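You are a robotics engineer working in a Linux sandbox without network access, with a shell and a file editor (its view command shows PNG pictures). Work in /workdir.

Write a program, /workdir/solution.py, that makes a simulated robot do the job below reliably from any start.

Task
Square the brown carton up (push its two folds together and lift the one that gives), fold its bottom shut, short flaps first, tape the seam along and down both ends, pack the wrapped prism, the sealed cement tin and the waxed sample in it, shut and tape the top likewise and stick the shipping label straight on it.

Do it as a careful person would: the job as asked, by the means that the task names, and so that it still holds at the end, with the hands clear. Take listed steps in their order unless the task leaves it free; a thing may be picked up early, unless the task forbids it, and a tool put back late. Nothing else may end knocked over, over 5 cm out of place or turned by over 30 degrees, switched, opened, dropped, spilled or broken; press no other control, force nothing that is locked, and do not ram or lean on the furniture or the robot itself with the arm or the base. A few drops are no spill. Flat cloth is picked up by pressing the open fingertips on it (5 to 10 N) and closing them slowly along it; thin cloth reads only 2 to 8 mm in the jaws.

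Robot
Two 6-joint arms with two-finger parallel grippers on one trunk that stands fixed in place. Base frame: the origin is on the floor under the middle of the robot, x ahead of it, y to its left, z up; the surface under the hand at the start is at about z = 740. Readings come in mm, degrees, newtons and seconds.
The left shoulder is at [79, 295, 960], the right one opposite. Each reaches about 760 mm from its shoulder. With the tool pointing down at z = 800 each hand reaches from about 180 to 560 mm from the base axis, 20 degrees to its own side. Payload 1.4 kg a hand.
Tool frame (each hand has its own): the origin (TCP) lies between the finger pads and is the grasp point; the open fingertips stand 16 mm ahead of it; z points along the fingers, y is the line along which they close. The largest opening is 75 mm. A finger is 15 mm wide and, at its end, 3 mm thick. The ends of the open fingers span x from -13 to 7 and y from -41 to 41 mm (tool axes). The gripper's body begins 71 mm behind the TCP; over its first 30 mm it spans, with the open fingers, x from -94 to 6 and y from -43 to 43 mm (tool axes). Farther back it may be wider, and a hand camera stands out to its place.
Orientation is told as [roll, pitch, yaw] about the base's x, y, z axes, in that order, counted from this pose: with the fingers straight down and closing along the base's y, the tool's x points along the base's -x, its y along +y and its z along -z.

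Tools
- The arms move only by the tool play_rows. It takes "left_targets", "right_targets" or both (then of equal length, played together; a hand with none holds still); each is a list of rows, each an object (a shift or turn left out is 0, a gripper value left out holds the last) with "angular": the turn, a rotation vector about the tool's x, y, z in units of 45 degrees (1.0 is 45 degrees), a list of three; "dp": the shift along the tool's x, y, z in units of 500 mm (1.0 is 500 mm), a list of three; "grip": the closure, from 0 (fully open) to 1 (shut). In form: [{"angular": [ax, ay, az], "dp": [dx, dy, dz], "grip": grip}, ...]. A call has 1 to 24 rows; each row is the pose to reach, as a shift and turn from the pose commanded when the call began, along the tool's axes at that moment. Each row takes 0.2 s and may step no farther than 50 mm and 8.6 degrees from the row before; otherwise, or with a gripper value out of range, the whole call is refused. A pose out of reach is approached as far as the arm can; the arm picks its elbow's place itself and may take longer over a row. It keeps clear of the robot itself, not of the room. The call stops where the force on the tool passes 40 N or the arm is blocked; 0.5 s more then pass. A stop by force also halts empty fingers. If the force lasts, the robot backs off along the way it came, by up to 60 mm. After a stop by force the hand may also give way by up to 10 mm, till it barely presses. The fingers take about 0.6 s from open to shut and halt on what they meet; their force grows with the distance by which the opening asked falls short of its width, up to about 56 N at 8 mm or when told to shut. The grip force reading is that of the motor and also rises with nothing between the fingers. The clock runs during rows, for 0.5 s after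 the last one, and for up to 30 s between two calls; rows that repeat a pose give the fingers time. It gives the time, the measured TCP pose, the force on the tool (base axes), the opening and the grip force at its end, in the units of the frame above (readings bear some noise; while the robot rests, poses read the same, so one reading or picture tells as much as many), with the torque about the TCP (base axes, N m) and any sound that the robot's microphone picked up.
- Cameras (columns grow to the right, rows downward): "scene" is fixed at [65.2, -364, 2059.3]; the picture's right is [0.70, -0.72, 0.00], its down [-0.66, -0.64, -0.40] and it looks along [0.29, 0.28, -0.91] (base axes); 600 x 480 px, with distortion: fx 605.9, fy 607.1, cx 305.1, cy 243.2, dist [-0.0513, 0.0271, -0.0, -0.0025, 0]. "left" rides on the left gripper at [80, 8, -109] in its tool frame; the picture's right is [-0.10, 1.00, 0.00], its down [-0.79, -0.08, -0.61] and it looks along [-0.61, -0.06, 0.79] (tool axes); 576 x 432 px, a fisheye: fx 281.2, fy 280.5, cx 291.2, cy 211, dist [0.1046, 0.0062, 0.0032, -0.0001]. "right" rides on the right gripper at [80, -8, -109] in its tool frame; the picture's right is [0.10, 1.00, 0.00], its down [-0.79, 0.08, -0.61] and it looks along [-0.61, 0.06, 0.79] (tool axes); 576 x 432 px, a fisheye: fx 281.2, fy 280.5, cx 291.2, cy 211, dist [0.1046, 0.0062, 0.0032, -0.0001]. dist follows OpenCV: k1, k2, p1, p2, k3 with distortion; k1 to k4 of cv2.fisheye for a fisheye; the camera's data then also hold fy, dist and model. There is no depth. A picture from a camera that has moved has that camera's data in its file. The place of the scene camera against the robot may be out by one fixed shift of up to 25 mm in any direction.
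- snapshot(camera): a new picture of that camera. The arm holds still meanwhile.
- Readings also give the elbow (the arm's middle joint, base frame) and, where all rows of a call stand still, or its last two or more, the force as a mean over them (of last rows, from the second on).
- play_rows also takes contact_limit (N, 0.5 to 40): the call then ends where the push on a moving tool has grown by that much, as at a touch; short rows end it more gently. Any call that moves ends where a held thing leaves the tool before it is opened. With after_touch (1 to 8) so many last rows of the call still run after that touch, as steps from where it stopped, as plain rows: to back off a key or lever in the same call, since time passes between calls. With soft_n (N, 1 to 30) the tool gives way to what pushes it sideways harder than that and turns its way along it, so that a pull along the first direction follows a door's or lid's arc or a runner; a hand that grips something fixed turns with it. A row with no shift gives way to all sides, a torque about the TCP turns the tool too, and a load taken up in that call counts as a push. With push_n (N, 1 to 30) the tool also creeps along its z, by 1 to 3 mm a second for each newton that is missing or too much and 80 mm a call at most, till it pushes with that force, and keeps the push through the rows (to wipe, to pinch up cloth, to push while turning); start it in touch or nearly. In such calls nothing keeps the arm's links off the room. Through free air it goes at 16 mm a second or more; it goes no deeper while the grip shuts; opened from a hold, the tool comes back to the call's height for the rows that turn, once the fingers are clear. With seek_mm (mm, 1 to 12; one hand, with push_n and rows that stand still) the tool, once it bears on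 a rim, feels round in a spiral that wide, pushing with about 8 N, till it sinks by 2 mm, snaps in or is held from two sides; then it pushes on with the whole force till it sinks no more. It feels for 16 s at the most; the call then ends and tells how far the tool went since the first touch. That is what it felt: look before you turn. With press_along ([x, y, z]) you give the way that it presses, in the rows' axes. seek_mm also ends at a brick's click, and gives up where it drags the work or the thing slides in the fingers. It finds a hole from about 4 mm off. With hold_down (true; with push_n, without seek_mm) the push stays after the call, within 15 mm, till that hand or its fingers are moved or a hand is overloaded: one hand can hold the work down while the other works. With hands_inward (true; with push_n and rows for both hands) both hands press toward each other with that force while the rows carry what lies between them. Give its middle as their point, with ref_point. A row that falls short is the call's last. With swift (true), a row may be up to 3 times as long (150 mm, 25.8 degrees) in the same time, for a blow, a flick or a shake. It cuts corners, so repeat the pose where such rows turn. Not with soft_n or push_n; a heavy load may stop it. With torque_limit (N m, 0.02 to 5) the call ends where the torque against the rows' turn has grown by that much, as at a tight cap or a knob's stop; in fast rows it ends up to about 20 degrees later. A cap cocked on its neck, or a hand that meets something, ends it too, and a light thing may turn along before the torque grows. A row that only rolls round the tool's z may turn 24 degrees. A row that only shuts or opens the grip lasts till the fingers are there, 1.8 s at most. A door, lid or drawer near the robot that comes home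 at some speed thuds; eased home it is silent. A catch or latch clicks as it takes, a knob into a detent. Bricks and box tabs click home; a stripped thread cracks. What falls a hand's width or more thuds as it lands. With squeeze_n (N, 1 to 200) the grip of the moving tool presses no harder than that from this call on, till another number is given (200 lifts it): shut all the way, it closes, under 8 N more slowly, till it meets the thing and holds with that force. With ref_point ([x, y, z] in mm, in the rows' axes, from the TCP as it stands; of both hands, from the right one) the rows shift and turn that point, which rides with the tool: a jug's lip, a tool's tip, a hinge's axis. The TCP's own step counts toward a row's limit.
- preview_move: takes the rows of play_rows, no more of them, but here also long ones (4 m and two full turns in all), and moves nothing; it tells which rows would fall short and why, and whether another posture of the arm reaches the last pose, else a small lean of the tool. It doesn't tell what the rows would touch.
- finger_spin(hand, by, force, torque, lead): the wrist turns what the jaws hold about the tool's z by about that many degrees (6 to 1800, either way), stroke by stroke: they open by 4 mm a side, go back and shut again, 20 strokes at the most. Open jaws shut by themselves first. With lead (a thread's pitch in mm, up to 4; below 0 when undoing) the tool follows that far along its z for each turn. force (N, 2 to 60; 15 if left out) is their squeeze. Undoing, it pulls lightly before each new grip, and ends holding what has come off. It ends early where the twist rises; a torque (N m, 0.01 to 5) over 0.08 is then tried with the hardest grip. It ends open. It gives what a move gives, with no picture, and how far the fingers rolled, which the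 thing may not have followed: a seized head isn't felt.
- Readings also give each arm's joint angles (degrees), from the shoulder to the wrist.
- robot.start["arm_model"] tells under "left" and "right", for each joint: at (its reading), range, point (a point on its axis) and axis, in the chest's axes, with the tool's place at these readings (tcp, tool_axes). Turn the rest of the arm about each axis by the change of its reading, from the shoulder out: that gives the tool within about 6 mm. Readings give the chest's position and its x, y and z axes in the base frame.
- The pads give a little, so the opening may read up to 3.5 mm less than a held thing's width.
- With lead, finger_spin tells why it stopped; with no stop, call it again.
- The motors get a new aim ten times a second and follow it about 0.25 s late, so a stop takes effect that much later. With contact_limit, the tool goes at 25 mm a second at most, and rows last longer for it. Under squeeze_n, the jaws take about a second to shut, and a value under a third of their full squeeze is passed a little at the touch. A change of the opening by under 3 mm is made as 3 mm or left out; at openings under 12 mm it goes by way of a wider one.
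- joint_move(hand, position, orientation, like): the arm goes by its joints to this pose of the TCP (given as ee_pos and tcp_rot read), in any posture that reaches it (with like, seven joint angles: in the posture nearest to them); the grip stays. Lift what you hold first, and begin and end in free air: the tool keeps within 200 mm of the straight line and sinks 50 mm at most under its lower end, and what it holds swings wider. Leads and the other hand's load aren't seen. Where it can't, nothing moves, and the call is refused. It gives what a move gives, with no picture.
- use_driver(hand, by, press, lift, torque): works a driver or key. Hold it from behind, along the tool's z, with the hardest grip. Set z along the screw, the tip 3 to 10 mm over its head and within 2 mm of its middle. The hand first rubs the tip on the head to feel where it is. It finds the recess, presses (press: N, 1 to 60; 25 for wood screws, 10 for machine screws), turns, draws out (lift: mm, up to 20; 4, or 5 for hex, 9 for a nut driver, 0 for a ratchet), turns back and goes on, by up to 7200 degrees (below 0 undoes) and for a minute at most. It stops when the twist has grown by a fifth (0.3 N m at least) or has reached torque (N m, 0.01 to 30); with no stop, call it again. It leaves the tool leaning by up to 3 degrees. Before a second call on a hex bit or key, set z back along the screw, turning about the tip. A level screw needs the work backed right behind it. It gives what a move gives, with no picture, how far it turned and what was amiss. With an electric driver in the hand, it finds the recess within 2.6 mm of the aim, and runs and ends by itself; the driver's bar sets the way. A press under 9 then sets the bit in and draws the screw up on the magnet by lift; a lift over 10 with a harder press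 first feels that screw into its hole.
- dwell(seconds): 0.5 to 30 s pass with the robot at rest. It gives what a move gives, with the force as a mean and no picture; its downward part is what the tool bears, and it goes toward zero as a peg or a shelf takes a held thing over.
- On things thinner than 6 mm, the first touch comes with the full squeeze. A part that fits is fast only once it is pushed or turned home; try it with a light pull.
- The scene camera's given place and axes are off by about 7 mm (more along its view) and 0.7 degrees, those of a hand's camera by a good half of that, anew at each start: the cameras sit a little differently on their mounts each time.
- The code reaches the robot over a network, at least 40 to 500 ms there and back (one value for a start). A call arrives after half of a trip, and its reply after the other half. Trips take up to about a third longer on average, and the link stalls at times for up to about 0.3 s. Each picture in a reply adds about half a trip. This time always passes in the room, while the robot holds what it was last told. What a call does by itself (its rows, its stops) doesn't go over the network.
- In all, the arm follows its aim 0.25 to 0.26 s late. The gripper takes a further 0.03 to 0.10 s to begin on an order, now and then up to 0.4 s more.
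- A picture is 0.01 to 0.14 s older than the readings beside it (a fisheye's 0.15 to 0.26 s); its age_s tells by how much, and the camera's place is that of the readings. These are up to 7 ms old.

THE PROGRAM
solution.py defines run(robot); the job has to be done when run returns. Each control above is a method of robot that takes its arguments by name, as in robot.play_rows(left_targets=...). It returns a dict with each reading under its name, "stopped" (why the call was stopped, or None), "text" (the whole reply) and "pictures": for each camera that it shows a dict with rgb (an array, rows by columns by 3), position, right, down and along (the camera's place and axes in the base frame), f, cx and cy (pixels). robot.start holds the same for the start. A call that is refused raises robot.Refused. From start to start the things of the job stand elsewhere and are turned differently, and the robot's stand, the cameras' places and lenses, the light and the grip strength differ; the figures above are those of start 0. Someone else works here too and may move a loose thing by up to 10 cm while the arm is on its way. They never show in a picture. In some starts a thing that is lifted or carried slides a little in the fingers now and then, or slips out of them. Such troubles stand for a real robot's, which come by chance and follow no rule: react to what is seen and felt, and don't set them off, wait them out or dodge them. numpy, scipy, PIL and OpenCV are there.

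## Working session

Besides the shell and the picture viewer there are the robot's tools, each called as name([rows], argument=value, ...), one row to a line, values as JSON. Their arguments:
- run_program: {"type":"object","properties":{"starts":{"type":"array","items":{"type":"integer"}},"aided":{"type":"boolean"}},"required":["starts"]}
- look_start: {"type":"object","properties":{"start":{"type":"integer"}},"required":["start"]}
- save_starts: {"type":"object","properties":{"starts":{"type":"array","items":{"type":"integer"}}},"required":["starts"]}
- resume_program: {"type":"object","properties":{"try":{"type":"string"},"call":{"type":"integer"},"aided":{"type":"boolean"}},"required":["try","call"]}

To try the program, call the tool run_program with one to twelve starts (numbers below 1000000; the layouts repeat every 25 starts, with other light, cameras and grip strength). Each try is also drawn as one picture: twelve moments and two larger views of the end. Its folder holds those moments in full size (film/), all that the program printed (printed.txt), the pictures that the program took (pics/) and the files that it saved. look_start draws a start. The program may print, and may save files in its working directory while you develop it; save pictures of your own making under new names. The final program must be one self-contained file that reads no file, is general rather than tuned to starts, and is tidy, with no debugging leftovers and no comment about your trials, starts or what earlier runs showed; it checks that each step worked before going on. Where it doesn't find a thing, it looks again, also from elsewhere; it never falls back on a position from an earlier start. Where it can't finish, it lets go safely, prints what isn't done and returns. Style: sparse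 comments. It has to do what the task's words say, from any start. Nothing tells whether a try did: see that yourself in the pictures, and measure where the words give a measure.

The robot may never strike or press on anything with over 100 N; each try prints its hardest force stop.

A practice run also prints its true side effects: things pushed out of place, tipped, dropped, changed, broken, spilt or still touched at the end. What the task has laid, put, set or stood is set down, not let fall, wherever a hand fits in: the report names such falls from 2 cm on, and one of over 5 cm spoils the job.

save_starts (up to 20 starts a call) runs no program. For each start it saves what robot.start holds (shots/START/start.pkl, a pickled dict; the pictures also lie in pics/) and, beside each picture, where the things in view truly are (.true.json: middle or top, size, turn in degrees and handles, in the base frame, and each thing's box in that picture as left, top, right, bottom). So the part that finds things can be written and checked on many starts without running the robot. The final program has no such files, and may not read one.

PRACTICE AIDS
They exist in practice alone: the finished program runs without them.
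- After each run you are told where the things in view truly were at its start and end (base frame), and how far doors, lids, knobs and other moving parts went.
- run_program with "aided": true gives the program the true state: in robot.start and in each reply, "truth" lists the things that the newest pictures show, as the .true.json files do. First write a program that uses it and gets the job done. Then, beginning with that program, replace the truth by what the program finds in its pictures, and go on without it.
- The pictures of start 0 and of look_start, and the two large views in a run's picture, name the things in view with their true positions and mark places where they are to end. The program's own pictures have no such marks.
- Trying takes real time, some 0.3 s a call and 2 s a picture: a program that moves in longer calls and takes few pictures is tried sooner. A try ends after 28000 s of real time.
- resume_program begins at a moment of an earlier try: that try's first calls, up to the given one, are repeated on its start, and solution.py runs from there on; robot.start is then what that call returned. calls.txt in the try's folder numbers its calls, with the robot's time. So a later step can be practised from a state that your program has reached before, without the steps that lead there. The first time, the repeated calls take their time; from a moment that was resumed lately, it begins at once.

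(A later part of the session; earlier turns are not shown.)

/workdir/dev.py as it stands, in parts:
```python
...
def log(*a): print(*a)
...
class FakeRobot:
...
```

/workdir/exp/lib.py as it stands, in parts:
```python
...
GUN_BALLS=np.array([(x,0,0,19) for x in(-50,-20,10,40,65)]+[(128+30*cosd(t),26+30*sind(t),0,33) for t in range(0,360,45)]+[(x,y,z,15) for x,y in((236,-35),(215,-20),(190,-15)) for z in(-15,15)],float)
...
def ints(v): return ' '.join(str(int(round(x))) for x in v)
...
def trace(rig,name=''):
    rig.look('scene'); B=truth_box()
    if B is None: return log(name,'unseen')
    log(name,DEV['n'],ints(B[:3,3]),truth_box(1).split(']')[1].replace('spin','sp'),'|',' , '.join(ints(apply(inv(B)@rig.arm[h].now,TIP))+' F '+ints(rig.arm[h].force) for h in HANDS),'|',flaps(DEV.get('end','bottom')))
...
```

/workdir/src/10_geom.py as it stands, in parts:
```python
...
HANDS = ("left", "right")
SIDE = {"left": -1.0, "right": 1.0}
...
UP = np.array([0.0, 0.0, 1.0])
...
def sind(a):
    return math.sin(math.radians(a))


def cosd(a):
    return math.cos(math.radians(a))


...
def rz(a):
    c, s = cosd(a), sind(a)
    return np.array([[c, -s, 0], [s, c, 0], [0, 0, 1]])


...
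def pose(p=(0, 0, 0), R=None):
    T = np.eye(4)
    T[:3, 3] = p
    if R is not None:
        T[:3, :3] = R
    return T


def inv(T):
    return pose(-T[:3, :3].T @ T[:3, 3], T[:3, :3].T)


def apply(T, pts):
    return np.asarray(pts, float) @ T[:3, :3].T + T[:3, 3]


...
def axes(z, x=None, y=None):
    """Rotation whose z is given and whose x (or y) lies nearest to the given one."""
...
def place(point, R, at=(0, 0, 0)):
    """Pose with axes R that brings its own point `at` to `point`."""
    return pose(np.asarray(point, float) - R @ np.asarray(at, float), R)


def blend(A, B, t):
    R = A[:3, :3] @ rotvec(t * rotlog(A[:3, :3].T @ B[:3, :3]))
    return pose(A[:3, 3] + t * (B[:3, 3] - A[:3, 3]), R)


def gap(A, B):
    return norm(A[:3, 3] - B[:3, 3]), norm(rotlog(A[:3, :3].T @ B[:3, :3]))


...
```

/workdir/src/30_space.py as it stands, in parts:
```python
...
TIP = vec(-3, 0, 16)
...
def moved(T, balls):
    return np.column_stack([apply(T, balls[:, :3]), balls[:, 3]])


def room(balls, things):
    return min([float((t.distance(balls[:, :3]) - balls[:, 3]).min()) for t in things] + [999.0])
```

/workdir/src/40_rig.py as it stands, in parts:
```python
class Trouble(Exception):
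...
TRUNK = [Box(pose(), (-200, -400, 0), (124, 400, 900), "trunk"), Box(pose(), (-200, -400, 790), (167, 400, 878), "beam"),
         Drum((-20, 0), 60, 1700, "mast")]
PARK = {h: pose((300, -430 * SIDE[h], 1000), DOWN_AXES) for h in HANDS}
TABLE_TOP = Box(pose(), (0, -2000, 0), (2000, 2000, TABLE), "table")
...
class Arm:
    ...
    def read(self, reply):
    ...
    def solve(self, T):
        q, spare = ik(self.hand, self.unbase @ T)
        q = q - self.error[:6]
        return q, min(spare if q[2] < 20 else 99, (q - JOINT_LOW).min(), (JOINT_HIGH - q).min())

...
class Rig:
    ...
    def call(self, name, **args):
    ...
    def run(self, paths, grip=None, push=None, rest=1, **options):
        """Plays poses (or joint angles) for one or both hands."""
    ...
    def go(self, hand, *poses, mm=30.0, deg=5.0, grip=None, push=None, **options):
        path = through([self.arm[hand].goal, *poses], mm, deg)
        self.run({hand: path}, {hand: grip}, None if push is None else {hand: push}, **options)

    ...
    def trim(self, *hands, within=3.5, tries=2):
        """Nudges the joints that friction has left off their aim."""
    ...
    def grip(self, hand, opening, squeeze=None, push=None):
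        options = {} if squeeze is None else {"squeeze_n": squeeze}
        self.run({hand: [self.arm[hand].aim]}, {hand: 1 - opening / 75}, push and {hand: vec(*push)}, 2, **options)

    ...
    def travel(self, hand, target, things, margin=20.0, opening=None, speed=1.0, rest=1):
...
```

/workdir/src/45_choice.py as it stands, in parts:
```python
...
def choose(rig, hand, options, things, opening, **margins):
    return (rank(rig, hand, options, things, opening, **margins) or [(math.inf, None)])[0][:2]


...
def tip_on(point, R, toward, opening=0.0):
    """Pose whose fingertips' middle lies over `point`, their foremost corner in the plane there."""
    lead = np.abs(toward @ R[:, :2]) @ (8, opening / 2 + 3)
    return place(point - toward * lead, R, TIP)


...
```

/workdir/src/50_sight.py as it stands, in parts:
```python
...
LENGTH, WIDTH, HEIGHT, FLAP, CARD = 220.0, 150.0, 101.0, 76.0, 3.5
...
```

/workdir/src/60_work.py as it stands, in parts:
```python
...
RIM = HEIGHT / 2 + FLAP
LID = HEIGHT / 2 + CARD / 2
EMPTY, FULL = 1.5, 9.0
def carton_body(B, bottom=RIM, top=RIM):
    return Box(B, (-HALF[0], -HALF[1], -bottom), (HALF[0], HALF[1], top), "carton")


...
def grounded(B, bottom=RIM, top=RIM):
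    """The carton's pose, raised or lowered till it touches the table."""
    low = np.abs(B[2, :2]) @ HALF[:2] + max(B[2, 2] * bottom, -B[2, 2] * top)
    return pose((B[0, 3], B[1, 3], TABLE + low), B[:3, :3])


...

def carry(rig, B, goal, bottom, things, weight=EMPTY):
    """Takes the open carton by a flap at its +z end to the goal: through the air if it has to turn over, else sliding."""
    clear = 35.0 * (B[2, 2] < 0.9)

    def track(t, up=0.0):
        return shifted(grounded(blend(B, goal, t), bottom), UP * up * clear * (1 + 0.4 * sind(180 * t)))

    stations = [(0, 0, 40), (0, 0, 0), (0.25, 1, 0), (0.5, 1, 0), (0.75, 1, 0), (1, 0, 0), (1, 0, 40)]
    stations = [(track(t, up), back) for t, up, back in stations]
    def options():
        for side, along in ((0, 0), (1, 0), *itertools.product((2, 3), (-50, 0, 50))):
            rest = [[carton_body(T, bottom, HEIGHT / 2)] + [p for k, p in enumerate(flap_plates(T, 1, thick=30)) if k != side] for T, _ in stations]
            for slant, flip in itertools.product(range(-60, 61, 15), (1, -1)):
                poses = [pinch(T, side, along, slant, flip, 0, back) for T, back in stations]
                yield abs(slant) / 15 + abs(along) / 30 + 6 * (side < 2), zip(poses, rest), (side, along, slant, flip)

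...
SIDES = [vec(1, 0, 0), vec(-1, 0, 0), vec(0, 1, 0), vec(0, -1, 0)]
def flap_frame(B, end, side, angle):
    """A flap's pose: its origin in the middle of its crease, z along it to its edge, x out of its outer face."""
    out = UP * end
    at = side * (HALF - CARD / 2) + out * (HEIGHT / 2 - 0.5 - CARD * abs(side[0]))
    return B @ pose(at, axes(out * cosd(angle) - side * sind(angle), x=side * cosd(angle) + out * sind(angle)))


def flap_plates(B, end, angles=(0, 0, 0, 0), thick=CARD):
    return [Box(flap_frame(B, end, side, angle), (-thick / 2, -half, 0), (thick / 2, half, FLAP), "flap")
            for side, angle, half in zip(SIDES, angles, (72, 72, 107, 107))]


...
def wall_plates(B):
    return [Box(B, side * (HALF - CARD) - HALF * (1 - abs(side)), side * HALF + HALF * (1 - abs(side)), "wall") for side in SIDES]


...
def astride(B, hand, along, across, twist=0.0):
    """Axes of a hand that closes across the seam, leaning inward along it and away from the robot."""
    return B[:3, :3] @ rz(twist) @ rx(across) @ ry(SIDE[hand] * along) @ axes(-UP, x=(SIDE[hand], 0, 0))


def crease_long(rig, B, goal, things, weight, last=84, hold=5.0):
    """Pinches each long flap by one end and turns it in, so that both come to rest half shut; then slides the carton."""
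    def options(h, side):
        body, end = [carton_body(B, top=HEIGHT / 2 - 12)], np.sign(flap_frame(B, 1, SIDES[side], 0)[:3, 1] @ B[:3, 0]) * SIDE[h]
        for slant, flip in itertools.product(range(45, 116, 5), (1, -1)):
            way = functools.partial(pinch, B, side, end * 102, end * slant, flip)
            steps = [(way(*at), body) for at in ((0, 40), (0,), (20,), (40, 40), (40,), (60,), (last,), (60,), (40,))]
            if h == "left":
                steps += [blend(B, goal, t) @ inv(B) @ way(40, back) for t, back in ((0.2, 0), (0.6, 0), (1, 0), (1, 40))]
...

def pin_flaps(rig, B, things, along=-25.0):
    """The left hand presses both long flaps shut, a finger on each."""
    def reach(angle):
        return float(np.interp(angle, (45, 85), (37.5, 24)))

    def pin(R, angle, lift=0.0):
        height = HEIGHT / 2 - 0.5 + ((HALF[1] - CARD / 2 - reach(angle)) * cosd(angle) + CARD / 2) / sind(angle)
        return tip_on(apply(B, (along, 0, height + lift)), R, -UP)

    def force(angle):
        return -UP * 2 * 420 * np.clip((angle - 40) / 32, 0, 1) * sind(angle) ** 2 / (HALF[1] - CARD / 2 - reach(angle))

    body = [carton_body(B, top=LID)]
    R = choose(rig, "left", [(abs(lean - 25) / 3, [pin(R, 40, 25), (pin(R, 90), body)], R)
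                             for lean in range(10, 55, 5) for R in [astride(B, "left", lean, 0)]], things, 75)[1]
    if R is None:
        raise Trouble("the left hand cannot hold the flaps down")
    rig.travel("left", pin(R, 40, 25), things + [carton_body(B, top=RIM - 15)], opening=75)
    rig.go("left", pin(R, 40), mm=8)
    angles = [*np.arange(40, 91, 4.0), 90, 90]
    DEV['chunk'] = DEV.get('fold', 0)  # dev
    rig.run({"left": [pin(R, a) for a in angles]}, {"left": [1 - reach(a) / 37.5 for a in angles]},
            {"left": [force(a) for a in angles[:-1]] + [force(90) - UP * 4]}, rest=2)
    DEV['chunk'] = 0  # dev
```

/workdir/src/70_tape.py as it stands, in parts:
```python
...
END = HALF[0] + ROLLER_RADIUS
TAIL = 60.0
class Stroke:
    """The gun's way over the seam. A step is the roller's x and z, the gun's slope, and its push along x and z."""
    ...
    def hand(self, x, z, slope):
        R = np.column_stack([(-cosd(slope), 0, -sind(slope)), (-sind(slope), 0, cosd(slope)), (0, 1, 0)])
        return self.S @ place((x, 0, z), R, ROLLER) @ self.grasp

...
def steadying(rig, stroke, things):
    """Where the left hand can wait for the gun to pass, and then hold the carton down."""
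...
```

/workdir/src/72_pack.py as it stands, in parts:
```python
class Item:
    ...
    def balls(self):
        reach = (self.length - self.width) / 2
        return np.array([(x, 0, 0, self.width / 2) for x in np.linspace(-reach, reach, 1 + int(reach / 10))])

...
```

```bash
cd /workdir && cat exp/lib.py && cat exp/e37.py exp/e36.py mk.sh show.sh dry.py
```

```text
import pickle, json, time, traceback
LOG=open('log.txt','w')
np.set_printoptions(precision=1,suppress=True,linewidth=220)
DEV={'n':0,'truth':{},'now':{},'clock':0,'views':[],'quiet':False}
def log(*a):
    print(*a,file=LOG); LOG.flush()
def dev_reply(rig,name,reply):
    DEV['n']+=1; DEV['clock']=reply.get('clock',DEV['clock']); DEV['last']=reply
    if name in('snapshot','start'):
        DEV['now']={t['name']:t for t in reply.get('truth',[]) or []}; DEV['truth'].update(DEV['now'])
def angles():
    N=DEV['now']
    return ' '.join(f"{''.join(w[0] for w in k[13:].replace('back','Kack').split()).replace('bf','b').replace('tf','t')}={t['now']:.0f}" for k,t in sorted(N.items(),key=lambda kt:kt[0].split()[-2:][::-1]) if 'now' in t)+' '+' '.join(str(v) for k,v in N.get('brown carton',{}).items() if k in('centre','yaw','tilt'))
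def dev_view(rig,view):
    view.n=DEV['n']; view.truth=DEV['now']; DEV['views'].append(view)
    if not DEV['quiet']: log(DEV['n'],'snap',view.camera,angles())
def dev_reach(arm,path):
    sp=[(arm.solve(p)[1],k) for k,p in enumerate(path) if np.ndim(p)==2]
    if sp and min(sp)[0]<0: log('!! spare',arm.hand,round(min(sp)[0],1),arm.solve(path[min(sp)[1]])[0])
def dev_moved(rig,hands,r):
    extra=[l for l in r['text'].split('\n') if l and not l.startswith(('stops so','left_','right_','clock','chest','left joints','right joints'))]
    if DEV['quiet'] and not extra: return
    if DEV['quiet'] and all(l.startswith('heard') for l in extra): return print(extra[0],end=' ',file=LOG)
    def one(h):
        a=rig.arm[h]
        return f"{h[0]} {a.now[:3,3].round()} e{a.now[:3,3]-a.goal[:3,3]}/{gap(a.now,a.goal)[1]:.1f} F{a.force.round()} o{a.opening:.1f} g{r[h+'_finger_force']:.0f}"
    log(DEV['n'],f"t{r['clock']:.0f}",' | '.join(' '.join(one(h).replace('. ',' ').replace('.]',']').split()) for h in hands),extra or '')
def truth_flat():
    tr=DEV['truth']; a,b=np.array(tr['brown carton']['centre']),np.array(tr['brown carton back wall']['pivot'])
    return pose([a[0],a[1],740],rz(atan2d(b[1]-a[1],b[0]-a[0])))
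def truth_things(skip=()):
    out=[]
    for n,t in DEV['truth'].items():
        if any(s in n for s in skip): continue
        if n in('sealed cement tin','waxed sample'): out.append(Drum(t['centre'],t['size'][0]/2,780,n))
        elif n in('wrapped prism','label feeder','red tape gun','carton leaflet','shipping label'):
            s=t['size']; out.append(Box(on_table(*t['centre'][:2],t['yaw']),[-s[0]/2,-s[1]/2,0],[s[0]/2,s[1]/2,t['foot_top_z'][1]-740],n))
    return out
def check(rig,h,T,op,things):
    a=rig.arm[h]; q,sp=a.solve(T); B=a.balls(q,op)
    return round(sp),{t.name[:9]:round(room(B,[t])) for t in things if room(B,[t])<25}
def save_views():
    for v in DEV['views']: v.__dict__.pop('warm',None)
    pickle.dump([v.__dict__ for v in DEV['views']],open('views.pkl','wb'))
def state(rig):
    return {h:dict(error=a.error.round(3).tolist(),command=a.command.round(3).tolist(),aim=a.aim.round(3).tolist(),lean=a.lean.round(2).tolist(),sure=a.sure) for h,a in rig.arm.items()}|{'scene':rig.scene_error.round(5).tolist(),'truth':DEV['truth'],'n':DEV['n']}
def mark(rig,name,**extra):
    json.dump(state(rig)|{k:np.asarray(v).tolist() for k,v in extra.items()},open(f'mark_{name}.json','w')); log('MARK',name,DEV['n'])
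def restore(rig,S):
    for h,a in rig.arm.items():
        a.set_error(np.array(S[h]['error'])); a.command,a.aim,a.lean=[np.array(S[h][k]) for k in('command','aim','lean')]; a.sure=S[h]['sure']; a.aim=np.clip(a.aim,JOINT_LOW,JOINT_HIGH)
    rig.scene_error=np.array(S['scene']); DEV['truth']={**S['truth'],**DEV['truth']}; DEV['n']=S['n']
def run(robot):
    rig=Rig(robot); dev_reply(rig,'start',robot.start); DEV['n']=0
    if 'SAVED' in globals(): restore(rig,SAVED)
    try: main(rig)
    except Exception: log(traceback.format_exc()[-900:])
    save_views()
def aided_calibrate(rig):
    TH=truth_things()
    for h in HANDS: rig.resync(h)
    rig.go_both(PARK['left'],PARK['right'],mm=40)
    V=[rig.look('scene')]; C=truth_flat(); TH=truth_things()+[Box(pose(),(0,-900,0),(900,900,790))]
    DEV['quiet']=True
    for h in HANDS:
        for q in survey_postures(rig,h,apply(C,[75,0,10]),TH):
            rig.travel(h,q,TH,rest=2); V.append(rig.look(h))
        rig.travel(h,PARK[h],TH)
    DEV['quiet']=False
    C,res=adjust(rig,V,C,(.3,.3,.05)); log('res',res,[a.error for a in rig.arm.values()])
    return C
def lowest(h,T,op): 
    B=moved(T,hand_balls(h,op)); return (B[:,2]-B[:,3]).min()
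def torques(rig,h):
    a=rig.arm[h]; t=-jacobian(h,a.q).T@np.r_[a.force,a.moment]; log('    ',h,'lead',a.command-a.q,'tau',t)
def peek(rig,h,target,off,TH,slack=60):
    q=viewing_posture(rig,h,target,np.asarray(target)+off,TH,slack)
    if q is None: log('no view',off); return
    rig.travel(h,q,TH,rest=2); return rig.look(h)
ROLLER=vec(236,-35,0)
def gunpose(S,x,z,psi):
    R=np.column_stack([(-cosd(psi),0,-sind(psi)),(-sind(psi),0,cosd(psi)),(0,1,0)])
    return S@place((x,0,z),R,ROLLER)
def grasp(x,tilt,rev,z=0): return pose((x,0,z),ry(-tilt)@axes(-UP,x=(1 if rev else -1,0,0)))
def truth_gun():
    t=DEV['truth']['red tape gun']; return pose(t['handles'][0],rz(t['yaw']))
def tr(name): 
    t=DEV['now'].get(name); return name+' '+(' '.join(f"{k}={v}" for k,v in t.items() if k not in('name','box','size')) if t else 'unseen')
GUN_BALLS=np.array([(x,0,0,19) for x in(-50,-20,10,40,65)]+[(128+30*cosd(t),26+30*sind(t),0,33) for t in range(0,360,45)]+[(x,y,z,15) for x,y in((236,-35),(215,-20),(190,-15)) for z in(-15,15)],float)
def hold_gun(rig,g):
    a=rig.arm['right']; a.weight=(4.2,apply(inv(g),(115,15,0))); a.load=moved(inv(g),GUN_BALLS)
def truth_box(say=0):
    N=DEV['now']; th=90
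    for k in('left','right','back'):
        if f'brown carton {k} wall' in N: th=N[f'brown carton {k} wall']['now']; th=180-th if k=='back' else th
    c=75*cosd(th); W={'front':vec(-c,76.75*sind(th),0),'back':vec(c,-76.75*sind(th),0),'left':vec(-111.75,0,0),'right':vec(111.75,0,0)}; P=[];Q=[]
    for k,w in W.items():
        n='brown carton' if k=='front' else f'brown carton {k} wall'
        if n in N: P.append(w); Q.append(N[n]['centre'])
        for e,s in(('top',1),('bottom',-1)):
            n=f'brown carton {k} {e} flap'
            if n in N: P.append(w+UP*s*(50 if k in('front','back') else 46.5)); Q.append(N[n]['pivot'])
    if len(P)<3: return None
    P,Q=np.array(P),np.array(Q); R=Rotation.align_vectors(Q-Q.mean(0),P-P.mean(0))[0].as_matrix(); B=place(Q.mean(0),R,P.mean(0))
    return f"box {B[:3,3]} yaw {heading(B):.1f} spin {atan2d(B[2,1],B[2,2]):.1f} tip {math.degrees(math.asin(B[2,0])):.1f} th {th:.1f}" if say else B
def aided_square(rig,C):
    TH=truth_things()+[Box(C,(-110,-127,0),(260,127,13),'flat')]; u=C[:3,0]
    def tip(h,s,z,tilt,op):
        R=C[:3,:3]@ry(SIDE[h]*tilt)@axes(-UP,x=(0,-1,0))
        y=-SIDE[h]*np.sign(R[:,1]@C[:3,0])*(op/2+3)
        return place(apply(C,(s,0,z)),R,(-3,y,16))
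    L=lambda s,z:tip('left',s,z,35,0); R=lambda s,z,t=30:tip('right',s,z,t,10)
    rig.travel('left',L(-118,28),TH,opening=0); rig.travel('right',R(269,30),TH,opening=10)
    rig.go_both(L(-118,0),R(269,5),mm=5)
    rig.run({'left':[L(-118,3.4)]},push={'left':-UP*20+u*5},rest=2)
    def at(h,op): 
        T=rig.arm[h].now; y=-SIDE[h]*np.sign(T[:3,1]@u)*(op/2+3); return apply(inv(C)@T,(-3,y,16))
    z=at('right',10)[2]+2
    rig.go('right',R(267,z),R(248,z),mm=4); f0=0
    for f in (6,12,18,24):
        F=np.linspace(f0,f,3); zz=z+15 if f0 else z; f0=f
        rig.run({'right':[R(250,zz)]*3,'left':[L(-118,3.4)]*3},push={'right':[-u*x for x in F],'left':[-UP*20+u*(5+.6*x) for x in F]},rest=0)
        if zz==z: rig.go('right',R(250,z+15),mm=4,push=-u*f)
        rig.look('right')
        if DEV['now']['brown carton back wall']['now']<175: break
    else: raise Trouble('shut')
    log('opened at',f)
    def arc(t): return R(99+150*cosd(t),150*sind(t)+3.5,30-t*.1)
    def force(t,f): return -unit(u*(220+150*cosd(t))+UP*150*sind(t))*f
    A=np.arange(182-DEV['now']['brown carton back wall']['now'],90,3)
    rig.run({'right':[arc(t) for t in A]},push={'right':[force(t,np.interp(t,[12,30,60,90],[14,11,8,6])) for t in A]},rest=0)
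    rig.run({'right':[arc(t) for t in (91,93,95)]},push={'right':[force(90,5)-UP*f for f in(3,7,10)]},rest=1)
    rig.run({'left':[L(-118,3.4)]*2},push={'left':[-UP*10+u*2,-UP*0]}); rig.go('left',L(-150,60),shifted(L(-270,170),vec(-70,0,0)),mm=25)
    A=np.arange(99,147.1,3); rig.run({'right':[arc(t) for t in A]},push={'right':[-u*np.interp(t,[100,140],[3,0])-UP*np.interp(t,[100,120,140],[11,7,5]) for t in A]},rest=2); rig.look('right'); log(truth_box(1))
    A=np.arange(144,87,-4); rig.run({'right':[arc(t) for t in A]},push={'right':[-UP*np.interp(t,[100,140],[0,4]) for t in A]},rest=2)
    rig.go('right',shifted(arc(85),u*40+UP*40)); rig.look('scene'); log(truth_box(1))
def aided_push(rig,d):
    B=truth_box(); TH=truth_things(); u=B[:3,0]; h='left'
    R=axes(u*.55-UP,x=-u); P=lambda s:tip_on(apply(B,(-HALF[0]-6+s,55,0)),R,u,75)
    best=choose(rig,h,[(0,[(f(-10),[carton_body(B)]),f(d)],f) for t in(.5,.7,1) for sg in(-1,1) for y in(55,35) for f in[lambda s,t=t,sg=sg,y=y:tip_on(apply(B,(-HALF[0]-6+s,y,0)),axes(u*t-UP,x=u*sg),u,75)]],TH,75)
    log('push',best[0]); P=best[1]
    rig.travel(h,P(-10),TH+[carton_body(B)],opening=75); rig.go(h,P(d),mm=10); rig.go(h,shifted(P(d-30),UP*40)); rig.look('scene'); log(truth_box(1))
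def ints(v): return ' '.join(str(int(round(x))) for x in v)
def flaps(end='bottom'): return ' '.join(str(round(DEV['now'][n]['now'])) if n in DEV['now'] else '-' for k in('right','left','front','back') for n in[f'brown carton {k} {end} flap'])
def trace(rig,name=''):
    rig.look('scene'); B=truth_box()
    if B is None: return log(name,'unseen')
    log(name,DEV['n'],ints(B[:3,3]),truth_box(1).split(']')[1].replace('spin','sp'),'|',' , '.join(ints(apply(inv(B)@rig.arm[h].now,TIP))+' F '+ints(rig.arm[h].force) for h in HANDS),'|',flaps(DEV.get('end','bottom')))
DEV['trace']=trace
def aided_turn_gun(rig,xy,yaw):
    h='right'; TH=truth_things(); G=truth_gun(); G2=pose((*xy,G[2,3]),rz(yaw))
    N=choose(rig,h,[(t/3,[shifted(G@g,UP*60),G@g,blend(G,G2,.5)@g,G2@g,shifted(G2@g,UP*60)],g) for t in(0,15,30,40) for g in[grasp(18-t*.5,t,0,-4)]],[],60)[1]
    rig.travel(h,shifted(G@N,UP*60),TH,opening=60); rig.go(h,G@N,mm=12); rig.grip(h,0)
    rig.go(h,shifted(G2@N,UP*2),mm=10,deg=4); rig.grip(h,60); rig.go(h,shifted(G2@N,UP*60)); rig.look(h)
def park(rig,TH):
    for h in HANDS: rig.travel(h,PARK[h],TH,opening=75)
class Taper:
    def __init__(s,rig):
        s.rig=rig; s.a=rig.arm['right']; s.g=np.array(SAVED['g']); s.B=np.array(SAVED['B']); hold_gun(rig,s.g); s.S=s.B@pose((0,0,LID),rz(180)); s.k=np.array(SAVED.get('k',(-155,-50,95,0,0)),float)
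    def P(s,x,z,psi): return gunpose(s.S,x,z,psi)@s.g
    def W(s,k):
        F=s.S[:3,0]*k[3]+UP*k[4]; T=s.P(*k[:3]); return np.r_[F,np.cross(apply(T@inv(s.g),ROLLER)-T[:3,3],F)/1000]
    def go(s,*keys,mm=6,rest=1):
        K=[]
        for k in keys:
            k=np.array(k,float); d=np.abs(k-s.k); n=max(1,math.ceil(max(norm(d[:2])/mm,d[2]/3,norm(d[3:])/2))); K+=list(np.linspace(s.k,k,n+1)[1:]); s.k=k
        if s.rig.run({'right':[s.P(*k[:3]) for k in K]},push={'right':[s.W(k) for k in K]},rest=rest): raise Trouble('stop')
    def where(s,name,cams=('left','scene')):
        N={}
        for c in cams: s.rig.look(c); N.update(DEV['now'])
        G=inv(s.S)@s.a.now@inv(s.g); t=N.get('red tape gun',{})
        log(name,DEV['n'],'roller',ints(apply(G,ROLLER)),'psi',round(atan2d(-G[2,0],-G[0,0])),'F',ints(s.a.force@s.S[:3,:3]),'hdl',ints(G[:3,3]),'true',[ints(apply(inv(s.S),p)) for p in t.get('handles',[])],cams and truth_box(1),flaps(),[tr(k) for k in N if 'tape' in k and 'gun' not in k])
    def mark(s,name): mark(s.rig,name,g=s.g,B=s.B,k=s.k)

def any_view(rig,h,target,eye,TH,n=6000):
    a=rig.arm[h]; out=[]; TH=TH+TRUNK+[TABLE_TOP,rig.other(h).bulk()]
    for k in range(n):
        e=np.asarray(eye)+rig.rng.normal(0,110,3); R=axes(np.asarray(target)-e,x=(-1,0,-1))@rz(rig.rng.uniform(-180,180))@rx(rig.rng.normal(0,12))@axes((rig.rng.uniform(-.3,.1),0,.93),x=(1,0,0)).T
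        q,sp=a.solve(place(e,R,CAMERA_AT[h]))
        if sp>4: out.append((norm(e-eye),k,q))
    for c,_,q in sorted(out):
        if rig.unfolded(h,q) and room(a.balls(q,75),TH)>30: log('view',round(c),q); return q
def truth_items():
    I=[Item('wrapped prism',160,40,4.0),Item('sealed cement tin',54,54,1.0),Item('waxed sample',50,50,1.0)]
    for i in I: t=DEV['truth'][i.name]; i.T=pose(t['centre'],rz(t['yaw']))
    return I
FIX=('prism','tin','sample')
def main(rig):
    DEV['quiet']=True; DEV['end']='top'; rig.look('scene'); TH=truth_things(FIX); B=truth_box(); h='right'
    rig.travel('left',PARK['left'],TH+[carton_body(B)])
    def P(d,x=0): return place(apply(B,(x,-26,48.2-d)),B[:3,:3]@axes(-UP,x=(0,-1,0)),(0,0,16))
    for op,x in((30,0),(45,0),(60,0),(75,0),(45,8),(75,8)):
        rig.travel(h,P(-30,x),TH+wall_plates(B)+flap_plates(B,1)[2:],opening=op); o=''
        for d in {30:(35,45,52),45:(25,35,45),60:(15,25,35),75:(0,10,20)}[op]:
            rig.go(h,P(d,x),mm=5); rig.look(h); a=rig.arm[h]; o+=f"| {d}: {ints(apply(inv(B)@a.now,(0,0,16))-(0,0,48.2))} F{ints(a.force[2:])} fl {flaps('top')} "
        log(op,x,o); rig.go(h,P(-30,x),mm=10)
def main(rig):
    DEV['quiet']=True; DEV['end']='top'; rig.look('scene'); TH=truth_things(FIX); goal=grounded(pose((440,-30,0),rz(-90)),LID); box=lambda: goal if 'DRY' in DEV else truth_box()
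    carry(rig,truth_box(),goal,LID,TH,FULL); trace(rig,'moved'); mark(rig,'moved'); DEV['fold']=8
    fold_short(rig,box(),128,60,TH); mark(rig,'short')
    crease_long(rig,box(),grounded(pose((470,-60,0),rz(-30)),LID),TH,FULL); mark(rig,'long')
#!/bin/bash
# mk.sh experiment.py [mark.json] -> solution.py (dev build)
cd /workdir
cat src/[1-8]*.py exp/lib.py > solution.py
[ -n "$2" ] && python3 -c "import json,sys;print('SAVED='+repr(json.load(open('$2'))))" >> solution.py
cat $1 >> solution.py; python3 -m py_compile solution.py
#!/bin/bash
# show.sh [cols] [scale] : montage of the latest run's pictures + log
R=$(ls -d /workdir/runs/* | sort -V | tail -1); echo $R
cut -c1-${W:-230} $R/log.txt | tail -${N:-60}
F=$(ls $R/pics/*.png | grep -v /000_ | grep "${G:-png}" | tail -${K:-12})
[ -n "$F" ] && python3 /workdir/mont.py /workdir/v/a.png ${1:-4} ${2:-0.7} $F
"""dry.py: runs solution.py (dev build with SAVED) on ideal kinematics, no physics"""
import sys,os,pickle,time
os.makedirs('/tmp/dry',exist_ok=True); os.chdir('/tmp/dry')
G={}; exec(compile(open('/workdir/solution.py').read(),'/workdir/solution.py','exec'),G); np=G['np']
class R:
    dwell=lambda **k:{'text':''}; Refused=RuntimeError; start=pickle.load(open('/workdir/shots/20/start.pkl','rb'))
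def play(self,steps,options):
    for h in steps[0]:
        a=self.arm[h]; a.command,a.aim,a.lean=steps[-1][h][:3]; a.q=a.aim.copy()
        if steps[-1][h][3] is not None: a.opening=75*(1-steps[-1][h][3])
    return None,len(steps)
G['Rig'].play=play; G['Rig'].look=lambda s,c:None; G['log']=print; G['trace']=G['DEV']['trace']=lambda *a:None
rank=G['rank']
def loud(rig,hand,options,*a,**k):
    options=list(options); t=time.time(); b=rank(rig,hand,options,*a,**k); print('  rank',hand,len(options),[round(float(x[0]),1) for x in b[:4]],b and np.array(b[0][2]).round()[[0,-1]].tolist(),f'{time.time()-t:.1f}s'); return b
G['rank']=loud
rig=G['Rig'](R); G['restore'](rig,G['SAVED']); G['DEV']['now']=G['DEV']['truth']
for a in rig.arm.values(): a.q=a.aim.copy()
G['DEV']['DRY']=1; G['main'](rig)
```

```bash
cd /workdir && cat dev.py py.sh | head -80; cat > exp/k7.py <<'EOF'
from dev import *
import json
rig=Rig(FakeRobot(20)) if 'FakeRobot' in globals() else None
for B,goal in ((grounded(pose((446,-32,0),rz(-90)),LID),grounded(pose((470,-60,0),rz(-30)),LID)),):
  for h in HANDS:
    for side in (2,3):
        body, end = [carton_body(B, top=HEIGHT / 2 - 12)], np.sign(flap_frame(B, 1, SIDES[side], 0)[:3, 1] @ B[:3, 0]) * SIDE[h]
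        for flip in (1,-1):
            for slant in (45,60,75,90,105):
                way = functools.partial(pinch, B, side, end * 102, end * slant, flip)
                P=[way(0,40),way(0),way(40),way(84)]+[blend(B,goal,t)@inv(B)@way(40) for t in(.5,1)]
                a=rig.arm[h]; o=[]
                for T in P:
                    q,sp=a.solve(T); o.append(f"{sp:4.0f}/{min(room(a.balls(q,4),TRUNK+[TABLE_TOP]),99):3.0f}")
                if float(o[1][:4])>0: print(h,side,flip,slant,*o)
EOF
./py.sh exp/k7.py
```

```text
import pickle,json,glob,os,sys,time
DEV={}
def log(*a): print(*a)
def dev_reply(*a): pass
dev_view=dev_reach=dev_moved=dev_reply
for _f in sorted(glob.glob('/workdir/src/[1-8]*.py')): exec(compile(open(_f).read(),_f,'exec'))
from PIL import Image
np.set_printoptions(precision=1,suppress=True,linewidth=200)
def load_view(png):
    d=json.load(open(png[:-4]+'.json')); d['rgb']=np.array(Image.open(png).convert('RGB')); return View(d)
def start_truth(s):
    T={}
    for c in ['scene','left','right']:
        for t in json.load(open(f'/workdir/shots/{s}/pics/000_{c}.true.json'))['things']: T[t['name']]=t
    return T
def tile(ims,cols,out):
    h=max(i.shape[0] for i in ims); w=max(i.shape[1] for i in ims)
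    M=np.zeros((h*((len(ims)+cols-1)//cols),w*cols,3),np.uint8)
    for k,i in enumerate(ims): M[(k//cols)*h:(k//cols)*h+i.shape[0],(k%cols)*w:(k%cols)*w+i.shape[1]]=i
    Image.fromarray(M).save(out)
class FakeRobot:
    Refused=RuntimeError
    def __init__(s,n): s.start=pickle.load(open(f'/workdir/shots/{n}/start.pkl','rb'))
def load_views(run):
    out=[]
    for d in pickle.load(open(f'/workdir/runs/{run}/views.pkl','rb')):
        v=View.__new__(View); v.__dict__.update(d); out.append(v)
    return out
def gaze(v,target,width,size=420,up=(0,0,1),marks=()):
    """undistorted look at target, `width` mm wide"""
    o=v.T[:3,3]; a=unit(np.asarray(target,float)-o); r=unit(np.cross(a,up)); d=np.cross(a,r)
    s=(np.arange(size)/size-.5)*width; P=np.asarray(target,float)+s[None,:,None]*r+s[:,None,None]*d
    im=cv2.remap(v.rgb,v.project(P).astype(np.float32),None,cv2.INTER_CUBIC)
    for m in marks:
        w=m-o; w=w*((np.asarray(target)-o)@a)/(w@a); cv2.circle(im,(int((w@r/width+.5)*size),int((w@d/width+.5)*size)),1,(0,255,0),-1)
    return im
def bright(im,g=0.7): return (255*(im/255.)**g).astype(np.uint8)
def last_run(): return sorted(os.listdir('/workdir/runs'),key=lambda r:int(r.split('_')[0]))[-1]
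#!/bin/bash
cd /workdir; PYTHONPATH=$PYTHONPATH:/workdir OMP_NUM_THREADS=1 OPENBLAS_NUM_THREADS=1 python3 "$@"
left 2 1 45   24/ 99   32/ 99   48/ 99  -12/ 41   42/ 99   42/ 90
left 2 1 60   29/ 99   30/ 99   41/ 99  -11/ 66   32/ 99   43/ 95
left 2 1 75   14/ 99   16/ 96   23/ 99   -7/ 73   19/ 86   23/ 60
left 2 1 90    1/ 61    6/ 61    7/ 72   -4/ 71   -7/ 65   -8/ 11
left 2 -1 45   18/ 99   14/ 99   16/ 99   -6/ 71  -13/ 99  -52/ 80
left 2 -1 60   20/ 99   12/ 99   16/ 92    1/ 68  -11/ 87  -36/ 52
left 2 -1 75   13/ 99    2/ 97   11/ 72    8/ 65  -14/ 72  -26/  3
left 3 1 45   14/ 99    7/ 99    7/ 99  -62/ 27  -55/ 99  -21/ 81
left 3 1 60   17/ 99    5/ 99   10/ 92  -39/ 25  -47/ 92  -17/ 43
left 3 -1 45   46/ 99   48/ 99   -3/ 98  -78/ 29   36/ 99   47/ 67
left 3 -1 60   30/ 99   33/ 99   15/ 99  -60/ 29   36/ 99   35/ 49
left 3 -1 75   15/ 99   19/ 96   10/ 88  -49/ 31   27/ 88   18/ 45
left 3 -1 90    2/ 61    3/ 61    8/ 62    6/ 71   -9/ 51   -7/  9
right 2 1 45   20/ 99   25/ 99   25/ 99   -7/ 71   31/ 98 -123/ 58
right 2 1 60   21/ 99   28/ 99   28/ 92    1/ 68  -23/ 56 -175/ 49
right 2 1 75   14/ 95   13/ 97   13/ 72   10/ 65  -91/ 43 -213/ 39
right 2 -1 45   16/ 99   26/ 99   41/ 99  -18/ 38   -3/ 99  -61/ 69
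right 2 -1 60   19/ 99   28/ 99   33/ 99  -14/ 65  -29/ 99 -118/ 59
right 2 -1 75   13/ 99   13/ 96   15/ 99   -7/ 73  -54/ 55 -163/ 49
right 3 1 45   36/ 99   45/ 99  -10/ 99  -66/ 31  -85/ 63 -166/ 59
right 3 1 60   28/ 99   29/ 99   -1/ 99  -63/ 30  -82/ 58 -180/ 54
right 3 1 75   12/ 99   13/ 96    6/ 88  -56/ 29  -75/ 51 -186/ 48
right 3 -1 45   30/ 99   23/ 99   -0/ 99  -62/ 28  -68/ 56 -177/ 53
right 3 -1 60   29/ 99   27/ 99    7/ 92  -39/ 25  -56/ 48 -179/ 46
right 3 -1 75   15/ 99   13/ 97   14/ 72  -27/ 20  -56/ 38 -173/ 38
```

```bash
cd /workdir && python3 - <<'EOF'
import re
s=open('src/60_work.py').read()
a=s.index('def crease_long'); b=s.index('def pin_flaps')
new='''def spanning(B, side, tilt, twist, depth):
    """Pose of an open hand with a fingertip on each short flap, leaning away from one long flap."""
    out = SIDES[side]
    R = B[:3, :3] @ rz(twist) @ axes(out * sind(tilt) - UP * cosd(tilt), x=-out)
    return place(apply(B, out * (108 * sind(tilt) / cosd(tilt) - 66) + UP * (HEIGHT / 2 - depth)), R, TIP)


def span_for(rig, hand, B, side, things):
    walls = wall_plates(B)
    ways = [functools.partial(spanning, B, side, tilt, twist) for tilt in (15, 20, 25, 30) for twist in (0, -8, 8)]
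    return choose(rig, hand, [(abs(way.args[2] - 23) / 2 + abs(way.args[3]) / 2, [way(-95), (way(30), walls)], way) for way in ways], things, 75)


def crease_for(rig, hand, B, side, things, last=84):
    body, end = [carton_body(B, top=HEIGHT / 2 - 12)], np.sign(flap_frame(B, 1, SIDES[side], 0)[:3, 1] @ B[:3, 0]) * SIDE[hand]
    ways = [functools.partial(pinch, B, side, end * 102, end * slant, flip) for slant in range(45, 106, 5) for flip in (1, -1)]
    stations = ((0, 40), (0,), (22,), (45, 40), (45,), (65,), (last,))
    return choose(rig, hand, [(abs(abs(way.args[3]) - 75) / 10, [(way(*at), body) for at in stations], way) for way in ways], things, 4)


def crease_long(rig, B, things, last=84, hold=4.0):
    """The left hand turns in each long flap, so that it rests half shut; the right one keeps the short flaps down for the first."""
    span, left = span_for(rig, "right", B, 2, things)[1], rig.arm["left"]
    ways = [crease_for(rig, "left", B, side, things, last)[1] for side in (2, 3)]
    if span is None or None in ways:
        raise Trouble("the long flaps are out of reach")
    log("crease", span.args[1:], [w.args[1:] for w in ways])  # dev
    around = things + [carton_body(B)]

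    def turn(way, start, end):
        angles = np.linspace(start, end, 2 + abs(end - start) // 4)[1:]
        rig.run({"left": [way(a) for a in angles]}, push={"left": [-UP * min(4, a / 4) * (end > start) for a in angles]})
        trace(rig, f"turn {end} {ints(gap(left.now, left.goal))}")  # dev

    rig.travel("right", span(-95), around, opening=75)
    rig.go("right", span(-25), mm=15)
    rig.trim("right")
    rig.go("right", span(30), mm=6)
    for way in ways:
        rig.travel("left", way(0, 40), around, opening=36)
        rig.go("left", way(0), mm=10)
        rig.grip("left", 0)
        trace(rig, f"shut {left.opening}")  # dev
        turn(way, 0, 30)
        turn(way, 30, 50)
        if way is ways[0]:
            rig.go("right", span(-95), mm=15)
            rig.travel("right", PARK["right"], around)
        turn(way, 50, last)
        rig.call("dwell", seconds=hold)
        turn(way, last, 45)
        rig.run({"left": [way(45, back) for back in (0, 0, 0, 10, 25, 40)]}, {"left": 1 - 30 / 75})
    trace(rig, "rest")  # dev


'''
s=s[:a]+new+s[b:]
s=s.replace("def carry(rig, B, goal, bottom, things, weight=EMPTY):","def carry(rig, B, goal, bottom, things, weight=EMPTY, short=0.0):")
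s=s.replace("""        for side, along in ((0, 0), (1, 0), *itertools.product((2, 3), (-50, 0, 50))):
            rest = [[carton_body(T, bottom, HEIGHT / 2)] + [p for k, p in enumerate(flap_plates(T, 1, thick=30)) if k != side] for T, _ in stations]""",
"""        for side, along in [(0, 0), (1, 0)] * (short == 0) + list(itertools.product((2, 3), (-50, 0, 50))):
            rest = [[carton_body(T, bottom, HEIGHT / 2)] + [p for k, p in enumerate(flap_plates(T, 1, (short, short, 0, 0), 30)) if k != side]
                    for T, _ in stations]""")
open('src/60_work.py','w').write(s)
EOF
cat > exp/k7.py <<'EOF'
from dev import *
rig=Rig(FakeRobot(20))
for bottom in (LID,RIM):
 for yaw in (-20,-30,-40):
  print('bottom',bottom,'yaw',yaw)
  for x in (420,470,520,570):
    o=''
    for y in (20,-20,-60,-100,-140):
        B=grounded(pose((x,y,0),rz(yaw)),bottom)
        c=[span_for(rig,'right',B,2,[])[0]]+[crease_for(rig,'left',B,s,[])[0] for s in(2,3)]
        o+=' | '+' '.join('%3.0f'%v if v<999 else '  -' for v in c)
    print(x,o)
EOF
./py.sh exp/k7.py; cat exp/e28.py exp/e30.py exp/e31.py; cat exp/map.py
```

```text
bottom 52.25 yaw -20
420  |   1   -   - |   1   -   - |   1   -   - |   1   -   - |   1   -   -
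470  |   3  84   - |   1  66   - |   1  76   - |   1  83   - |   1  54  43
520  |  25   7   - |  11   4   - |   5   4  48 |   2   2  19 |   1   1   6
570  |   -   2  34 |   -   1  14 |   -   0   7 |  28   0   2 |  19   0   1
bottom 52.25 yaw -30
420  |   1   -   - |   1   -   - |   1   -   - |   1   -   - |   1   -   -
470  |   1   -   - |   1   -   - |   1   -   - |   1  68  48 |   1  74  21
520  |  17  33  38 |   6   6  36 |   3   2  18 |   1   1   9 |   1   0   3
570  |   -   8   6 |   -   2   5 |  30   1   2 |  16   0   2 |  11   0   0
bottom 52.25 yaw -40
420  |   1   -  62 |   1   -   - |   1   -   - |   1   -  53 |   1   -  44
470  |   1   -  40 |   1   -  38 |   1   -  35 |   1   -  18 |   1   -   8
520  |  12  55   9 |   4  37   6 |   1   8   5 |   1   2   2 |   1   1   2
570  |   -  37   2 |   -   9   1 |  20   2   1 |  10   1   1 |   6   0   0
bottom 126.5 yaw -20
420  |   4  13   - |   1  10   - |   1  13  44 |   1  15  13 |   1  15   3
470  |  27   3  38 |  12   1  17 |   5   0   9 |   3   0   2 |   1   1   0
520  |   -   0   6 |   -   0   3 |  65   0   2 |  23   0   0 |  16   0   0
570  |   -   0   1 |   -   0   1 |   -   0   0 |   -   0   0 |   -   0   0
bottom 126.5 yaw -30
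420  |   3   7  42 |   1   4  40 |   1   4  20 |   1   5  10 |   1   5   3
470  |  20   2   9 |   7   1   7 |   3   0   5 |   1   0   2 |   1   0   1
520  |   -   2   2 |   -   1   2 |  26   0   1 |  14   0   0 |  10   0   0
570  |   -   1   0 |   -   0   0 |   -   0   0 |   -   0   0 |   -   0   0
bottom 126.5 yaw -40
420  |   2  19   9 |   1   6   9 |   1   2   7 |   1   1   5 |   1   1   2
470  |  15  11   2 |   5   4   2 |   2   1   2 |   1   0   1 |   1   0   0
520  |   -   5   1 |   -   2   1 |  19   1   0 |   9   0   0 |   6   0   0
570  |   -   1   0 |   -   0   0 |   -   0   0 |   -   0   0 |   -   0   0
def main(rig):
    DEV['quiet']=True; rig.look('scene'); B=upright(truth_box()); TH=truth_things()
    rig.go_both(*[shifted(rig.arm[h].goal,UP*70) for h in HANDS])
    goal=pose((480,-60,B[2,3]),rz(-30))
    crease_long(rig,B,goal,TH,84,5); mark(rig,'long'); B=goal if 'DRY' in DEV else upright(truth_box())
    h='right'; a=rig.arm[h]; G=truth_gun(); g=grasp(55,0,1,-8)
    rig.travel(h,shifted(G@g,UP*70),TH+[carton_body(B)],opening=50); rig.go(h,G@g,mm=10); rig.grip(h,0); log(a.opening)
    hold_gun(rig,g); rig.go(h,shifted(a.goal,UP*100),mm=12); TH=truth_things(('gun',)); mark(rig,'gun',g=g,B=B,G=G)
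    tape_seam(rig,B,g,TH); mark(rig,'taped',g=g,B=B,G=G)
def main(rig):
    DEV['quiet']=True; g,B,G=[np.array(SAVED[k]) for k in 'gBG']; hold_gun(rig,g); TH=truth_things(('gun',))
    tape_seam(rig,B,g,TH); mark(rig,'taped',g=g,B=B,G=G)
def main(rig):
    DEV['quiet']=True; g,B,G=[np.array(SAVED[k]) for k in 'gBG']; hold_gun(rig,g); TH=truth_things(('gun',))+[carton_body(B,top=LID)]
    rig.travel('left',PARK['left'],TH,opening=75)
    h='right'; rig.travel(h,shifted(G@g,UP*70),TH,speed=.7); rig.go(h,shifted(G@g,UP*2),mm=8); rig.grip(h,50); a=rig.arm[h]; a.load=a.weight=None
    rig.go(h,shifted(G@g,UP*70)); rig.look(h); log(tr('red tape gun'),G[:3,3],heading(G)); TH=truth_things()+[carton_body(B,top=LID)]
    rig.travel(h,PARK[h],TH,opening=75); mark(rig,'down',B=B)
    for h in HANDS:
        t=apply(B,(SIDE[h]*113,0,10)); q=any_view(rig,h,t,t+B[:3,0]*SIDE[h]*200+UP*120,TH,2000); rig.travel(h,q,TH); rig.look(h); rig.travel(h,PARK[h],TH)
    rig.look('scene')
exec(open('/workdir/dev.py').read())
ims=[]; S=4.6
for s in range(25):
    v=load_view(f'shots/{s}/pics/000_scene.png'); T=start_truth(s)
    X,Y=np.meshgrid(np.arange(950,50,-S),np.arange(600,-800,-S),indexing='ij')
    px=v.project(np.stack([X,Y,0*X+740],-1)); im=v.sample(px).copy()
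    P=lambda p:(int((600-p[1])/S),int((950-p[0])/S))
    for n in('label feeder','carton leaflet','red tape gun','wrapped prism','sealed cement tin','waxed sample','brown carton'):
        if n not in T: continue
        t=T[n]; a,b=t['size'][0]/2,t['size'][1]/2; c=[(-a,-b,0),(a,-b,0),(a,b,0),(-a,b,0)] if n!='brown carton' else [(-110,-126,0),(260,-126,0),(260,126,0),(-110,126,0)]
        cv2.polylines(im,[np.array([P(p) for p in apply(on_table(*t['centre'][:2],t['yaw']),c)])],True,(0,255,0),1)
    for y in(300,-300): cv2.circle(im,P((60,y)),3,(255,0,255),-1)
    cv2.drawMarker(im,P((450,0)),(255,255,0),0,8); cv2.putText(im,str(s),(2,14),0,.5,(255,255,255))
    ims.append(im)
tile(ims,5,'v/a.png')
```

```bash
cd /workdir && python3 exp/map.py && cat > exp/k8.py <<'EOF'
from dev import *
rig=Rig(FakeRobot(20))
g=pose((55,0,-8),axes(-UP,x=(1,0,0))); a=rig.arm['right']; a.load=moved(inv(g),GUN_BALLS)
def pin_cost(B,along=-25):
    body = [carton_body(B, top=LID)]
    return choose(rig, "left", [(abs(lean - 25) / 3, [tip_on(apply(B,(along,0,125)),R,-UP), (tip_on(apply(B,(along,0,52)),R,-UP), body)], R) for lean in range(10, 55, 5) for R in [astride(B, "left", lean, 0)]], [], 75)[0]
def stroke_cost(s):
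    K=[(-END-30,-TAIL,92),(-END,-TAIL,92),(-END,12,92),(-55,12,85),(15,12,63),(85,12,42),(END,10,36),(END,-TAIL,36),(END,-TAIL,60),(END+30,-TAIL,60)]
    load,a.load=a.load,None
    c=choose(rig,'right',[(0,[s.hand(*k) for k in K],1)],[carton_body(B,top=LID)],22)[0]; a.load=load; return c
for bottom in (LID,RIM):
 for yaw in (-15,-30,-40):
  print('bottom',bottom,'yaw',yaw)
  for x in (470,520,570):
    o=''
    for y in (20,-20,-60,-100,-140):
        B=grounded(pose((x,y,0),rz(yaw)),bottom); s=Stroke(rig,B,g)
        c=[pin_cost(B),stroke_cost(s),steadying(rig,s,[])[0]]
        o+=' | '+' '.join('%3.0f'%v if v<999 else '  -' for v in c)
    print(x,o)
EOF
time ./py.sh exp/k8.py
```

```text
bottom 52.25 yaw -15
470  |   0   -   4 |   0   -   5 |   2   -   5 |   4   -   6 |   7   -   7
520  |   0   -   5 |   2   -   5 |   4   -   6 |   7   -   8 |   9   -  10
570  |   3   -  17 |   5   -  20 |   7   -  16 |   9   -  11 |  26   -  56
bottom 52.25 yaw -30
470  |   0  12   8 |   0   -   7 |   1   -   8 |   3   -   7 |   5   -  13
520  |   0   0  26 |   2  12  26 |   3   -  14 |   5   -  47 |   7   -   -
570  |   3   -   - |   5  30   - |   6   -   - |   8   -   - |  11   -   -
bottom 52.25 yaw -40
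470  |   0   9   - |   0   9   - |   0  21  29 |   2   -  12 |   5   -   -
520  |   0   0   - |   2   0   - |   3   4   - |   5   -   - |   7   -   -
570  |   3   0   - |   5   0   - |   6   0   - |   8   8   - |  10   -   -
bottom 126.5 yaw -15
470  |   1   7   6 |   3   7   5 |   5  10   7 |   7   -   9 |  10   -   7
520  |   3   -   6 |   5   -   7 |   7   -   7 |   9   -   8 |  28   -  12
570  |   7   -  18 |   8   -   - |  10   -  72 |  30   -  91 |   -   -   -
bottom 126.5 yaw -30
470  |   0   0  45 |   2   0  11 |   3   0  22 |   5   2  16 |   8   6  51
520  |   3   1   - |   5   0   - |   6   0  20 |   8   2   - |  11   5   -
570  |   6   -   - |   7   -   - |   8   -   - |  14   -   - |   -   -   -
bottom 126.5 yaw -40
470  |   0   0   - |   2   0   - |   3   0   - |   5   0   - |   7   0   -
520  |   3   0   - |   5   0   - |   6   0   - |   7   0   - |   9   0   -
570  |   6   4   - |   7   2   - |   8   1   - |  13   2   - |  49   3   -
real	0m27.046s
user	0m26.994s
sys	0m0.048s
```

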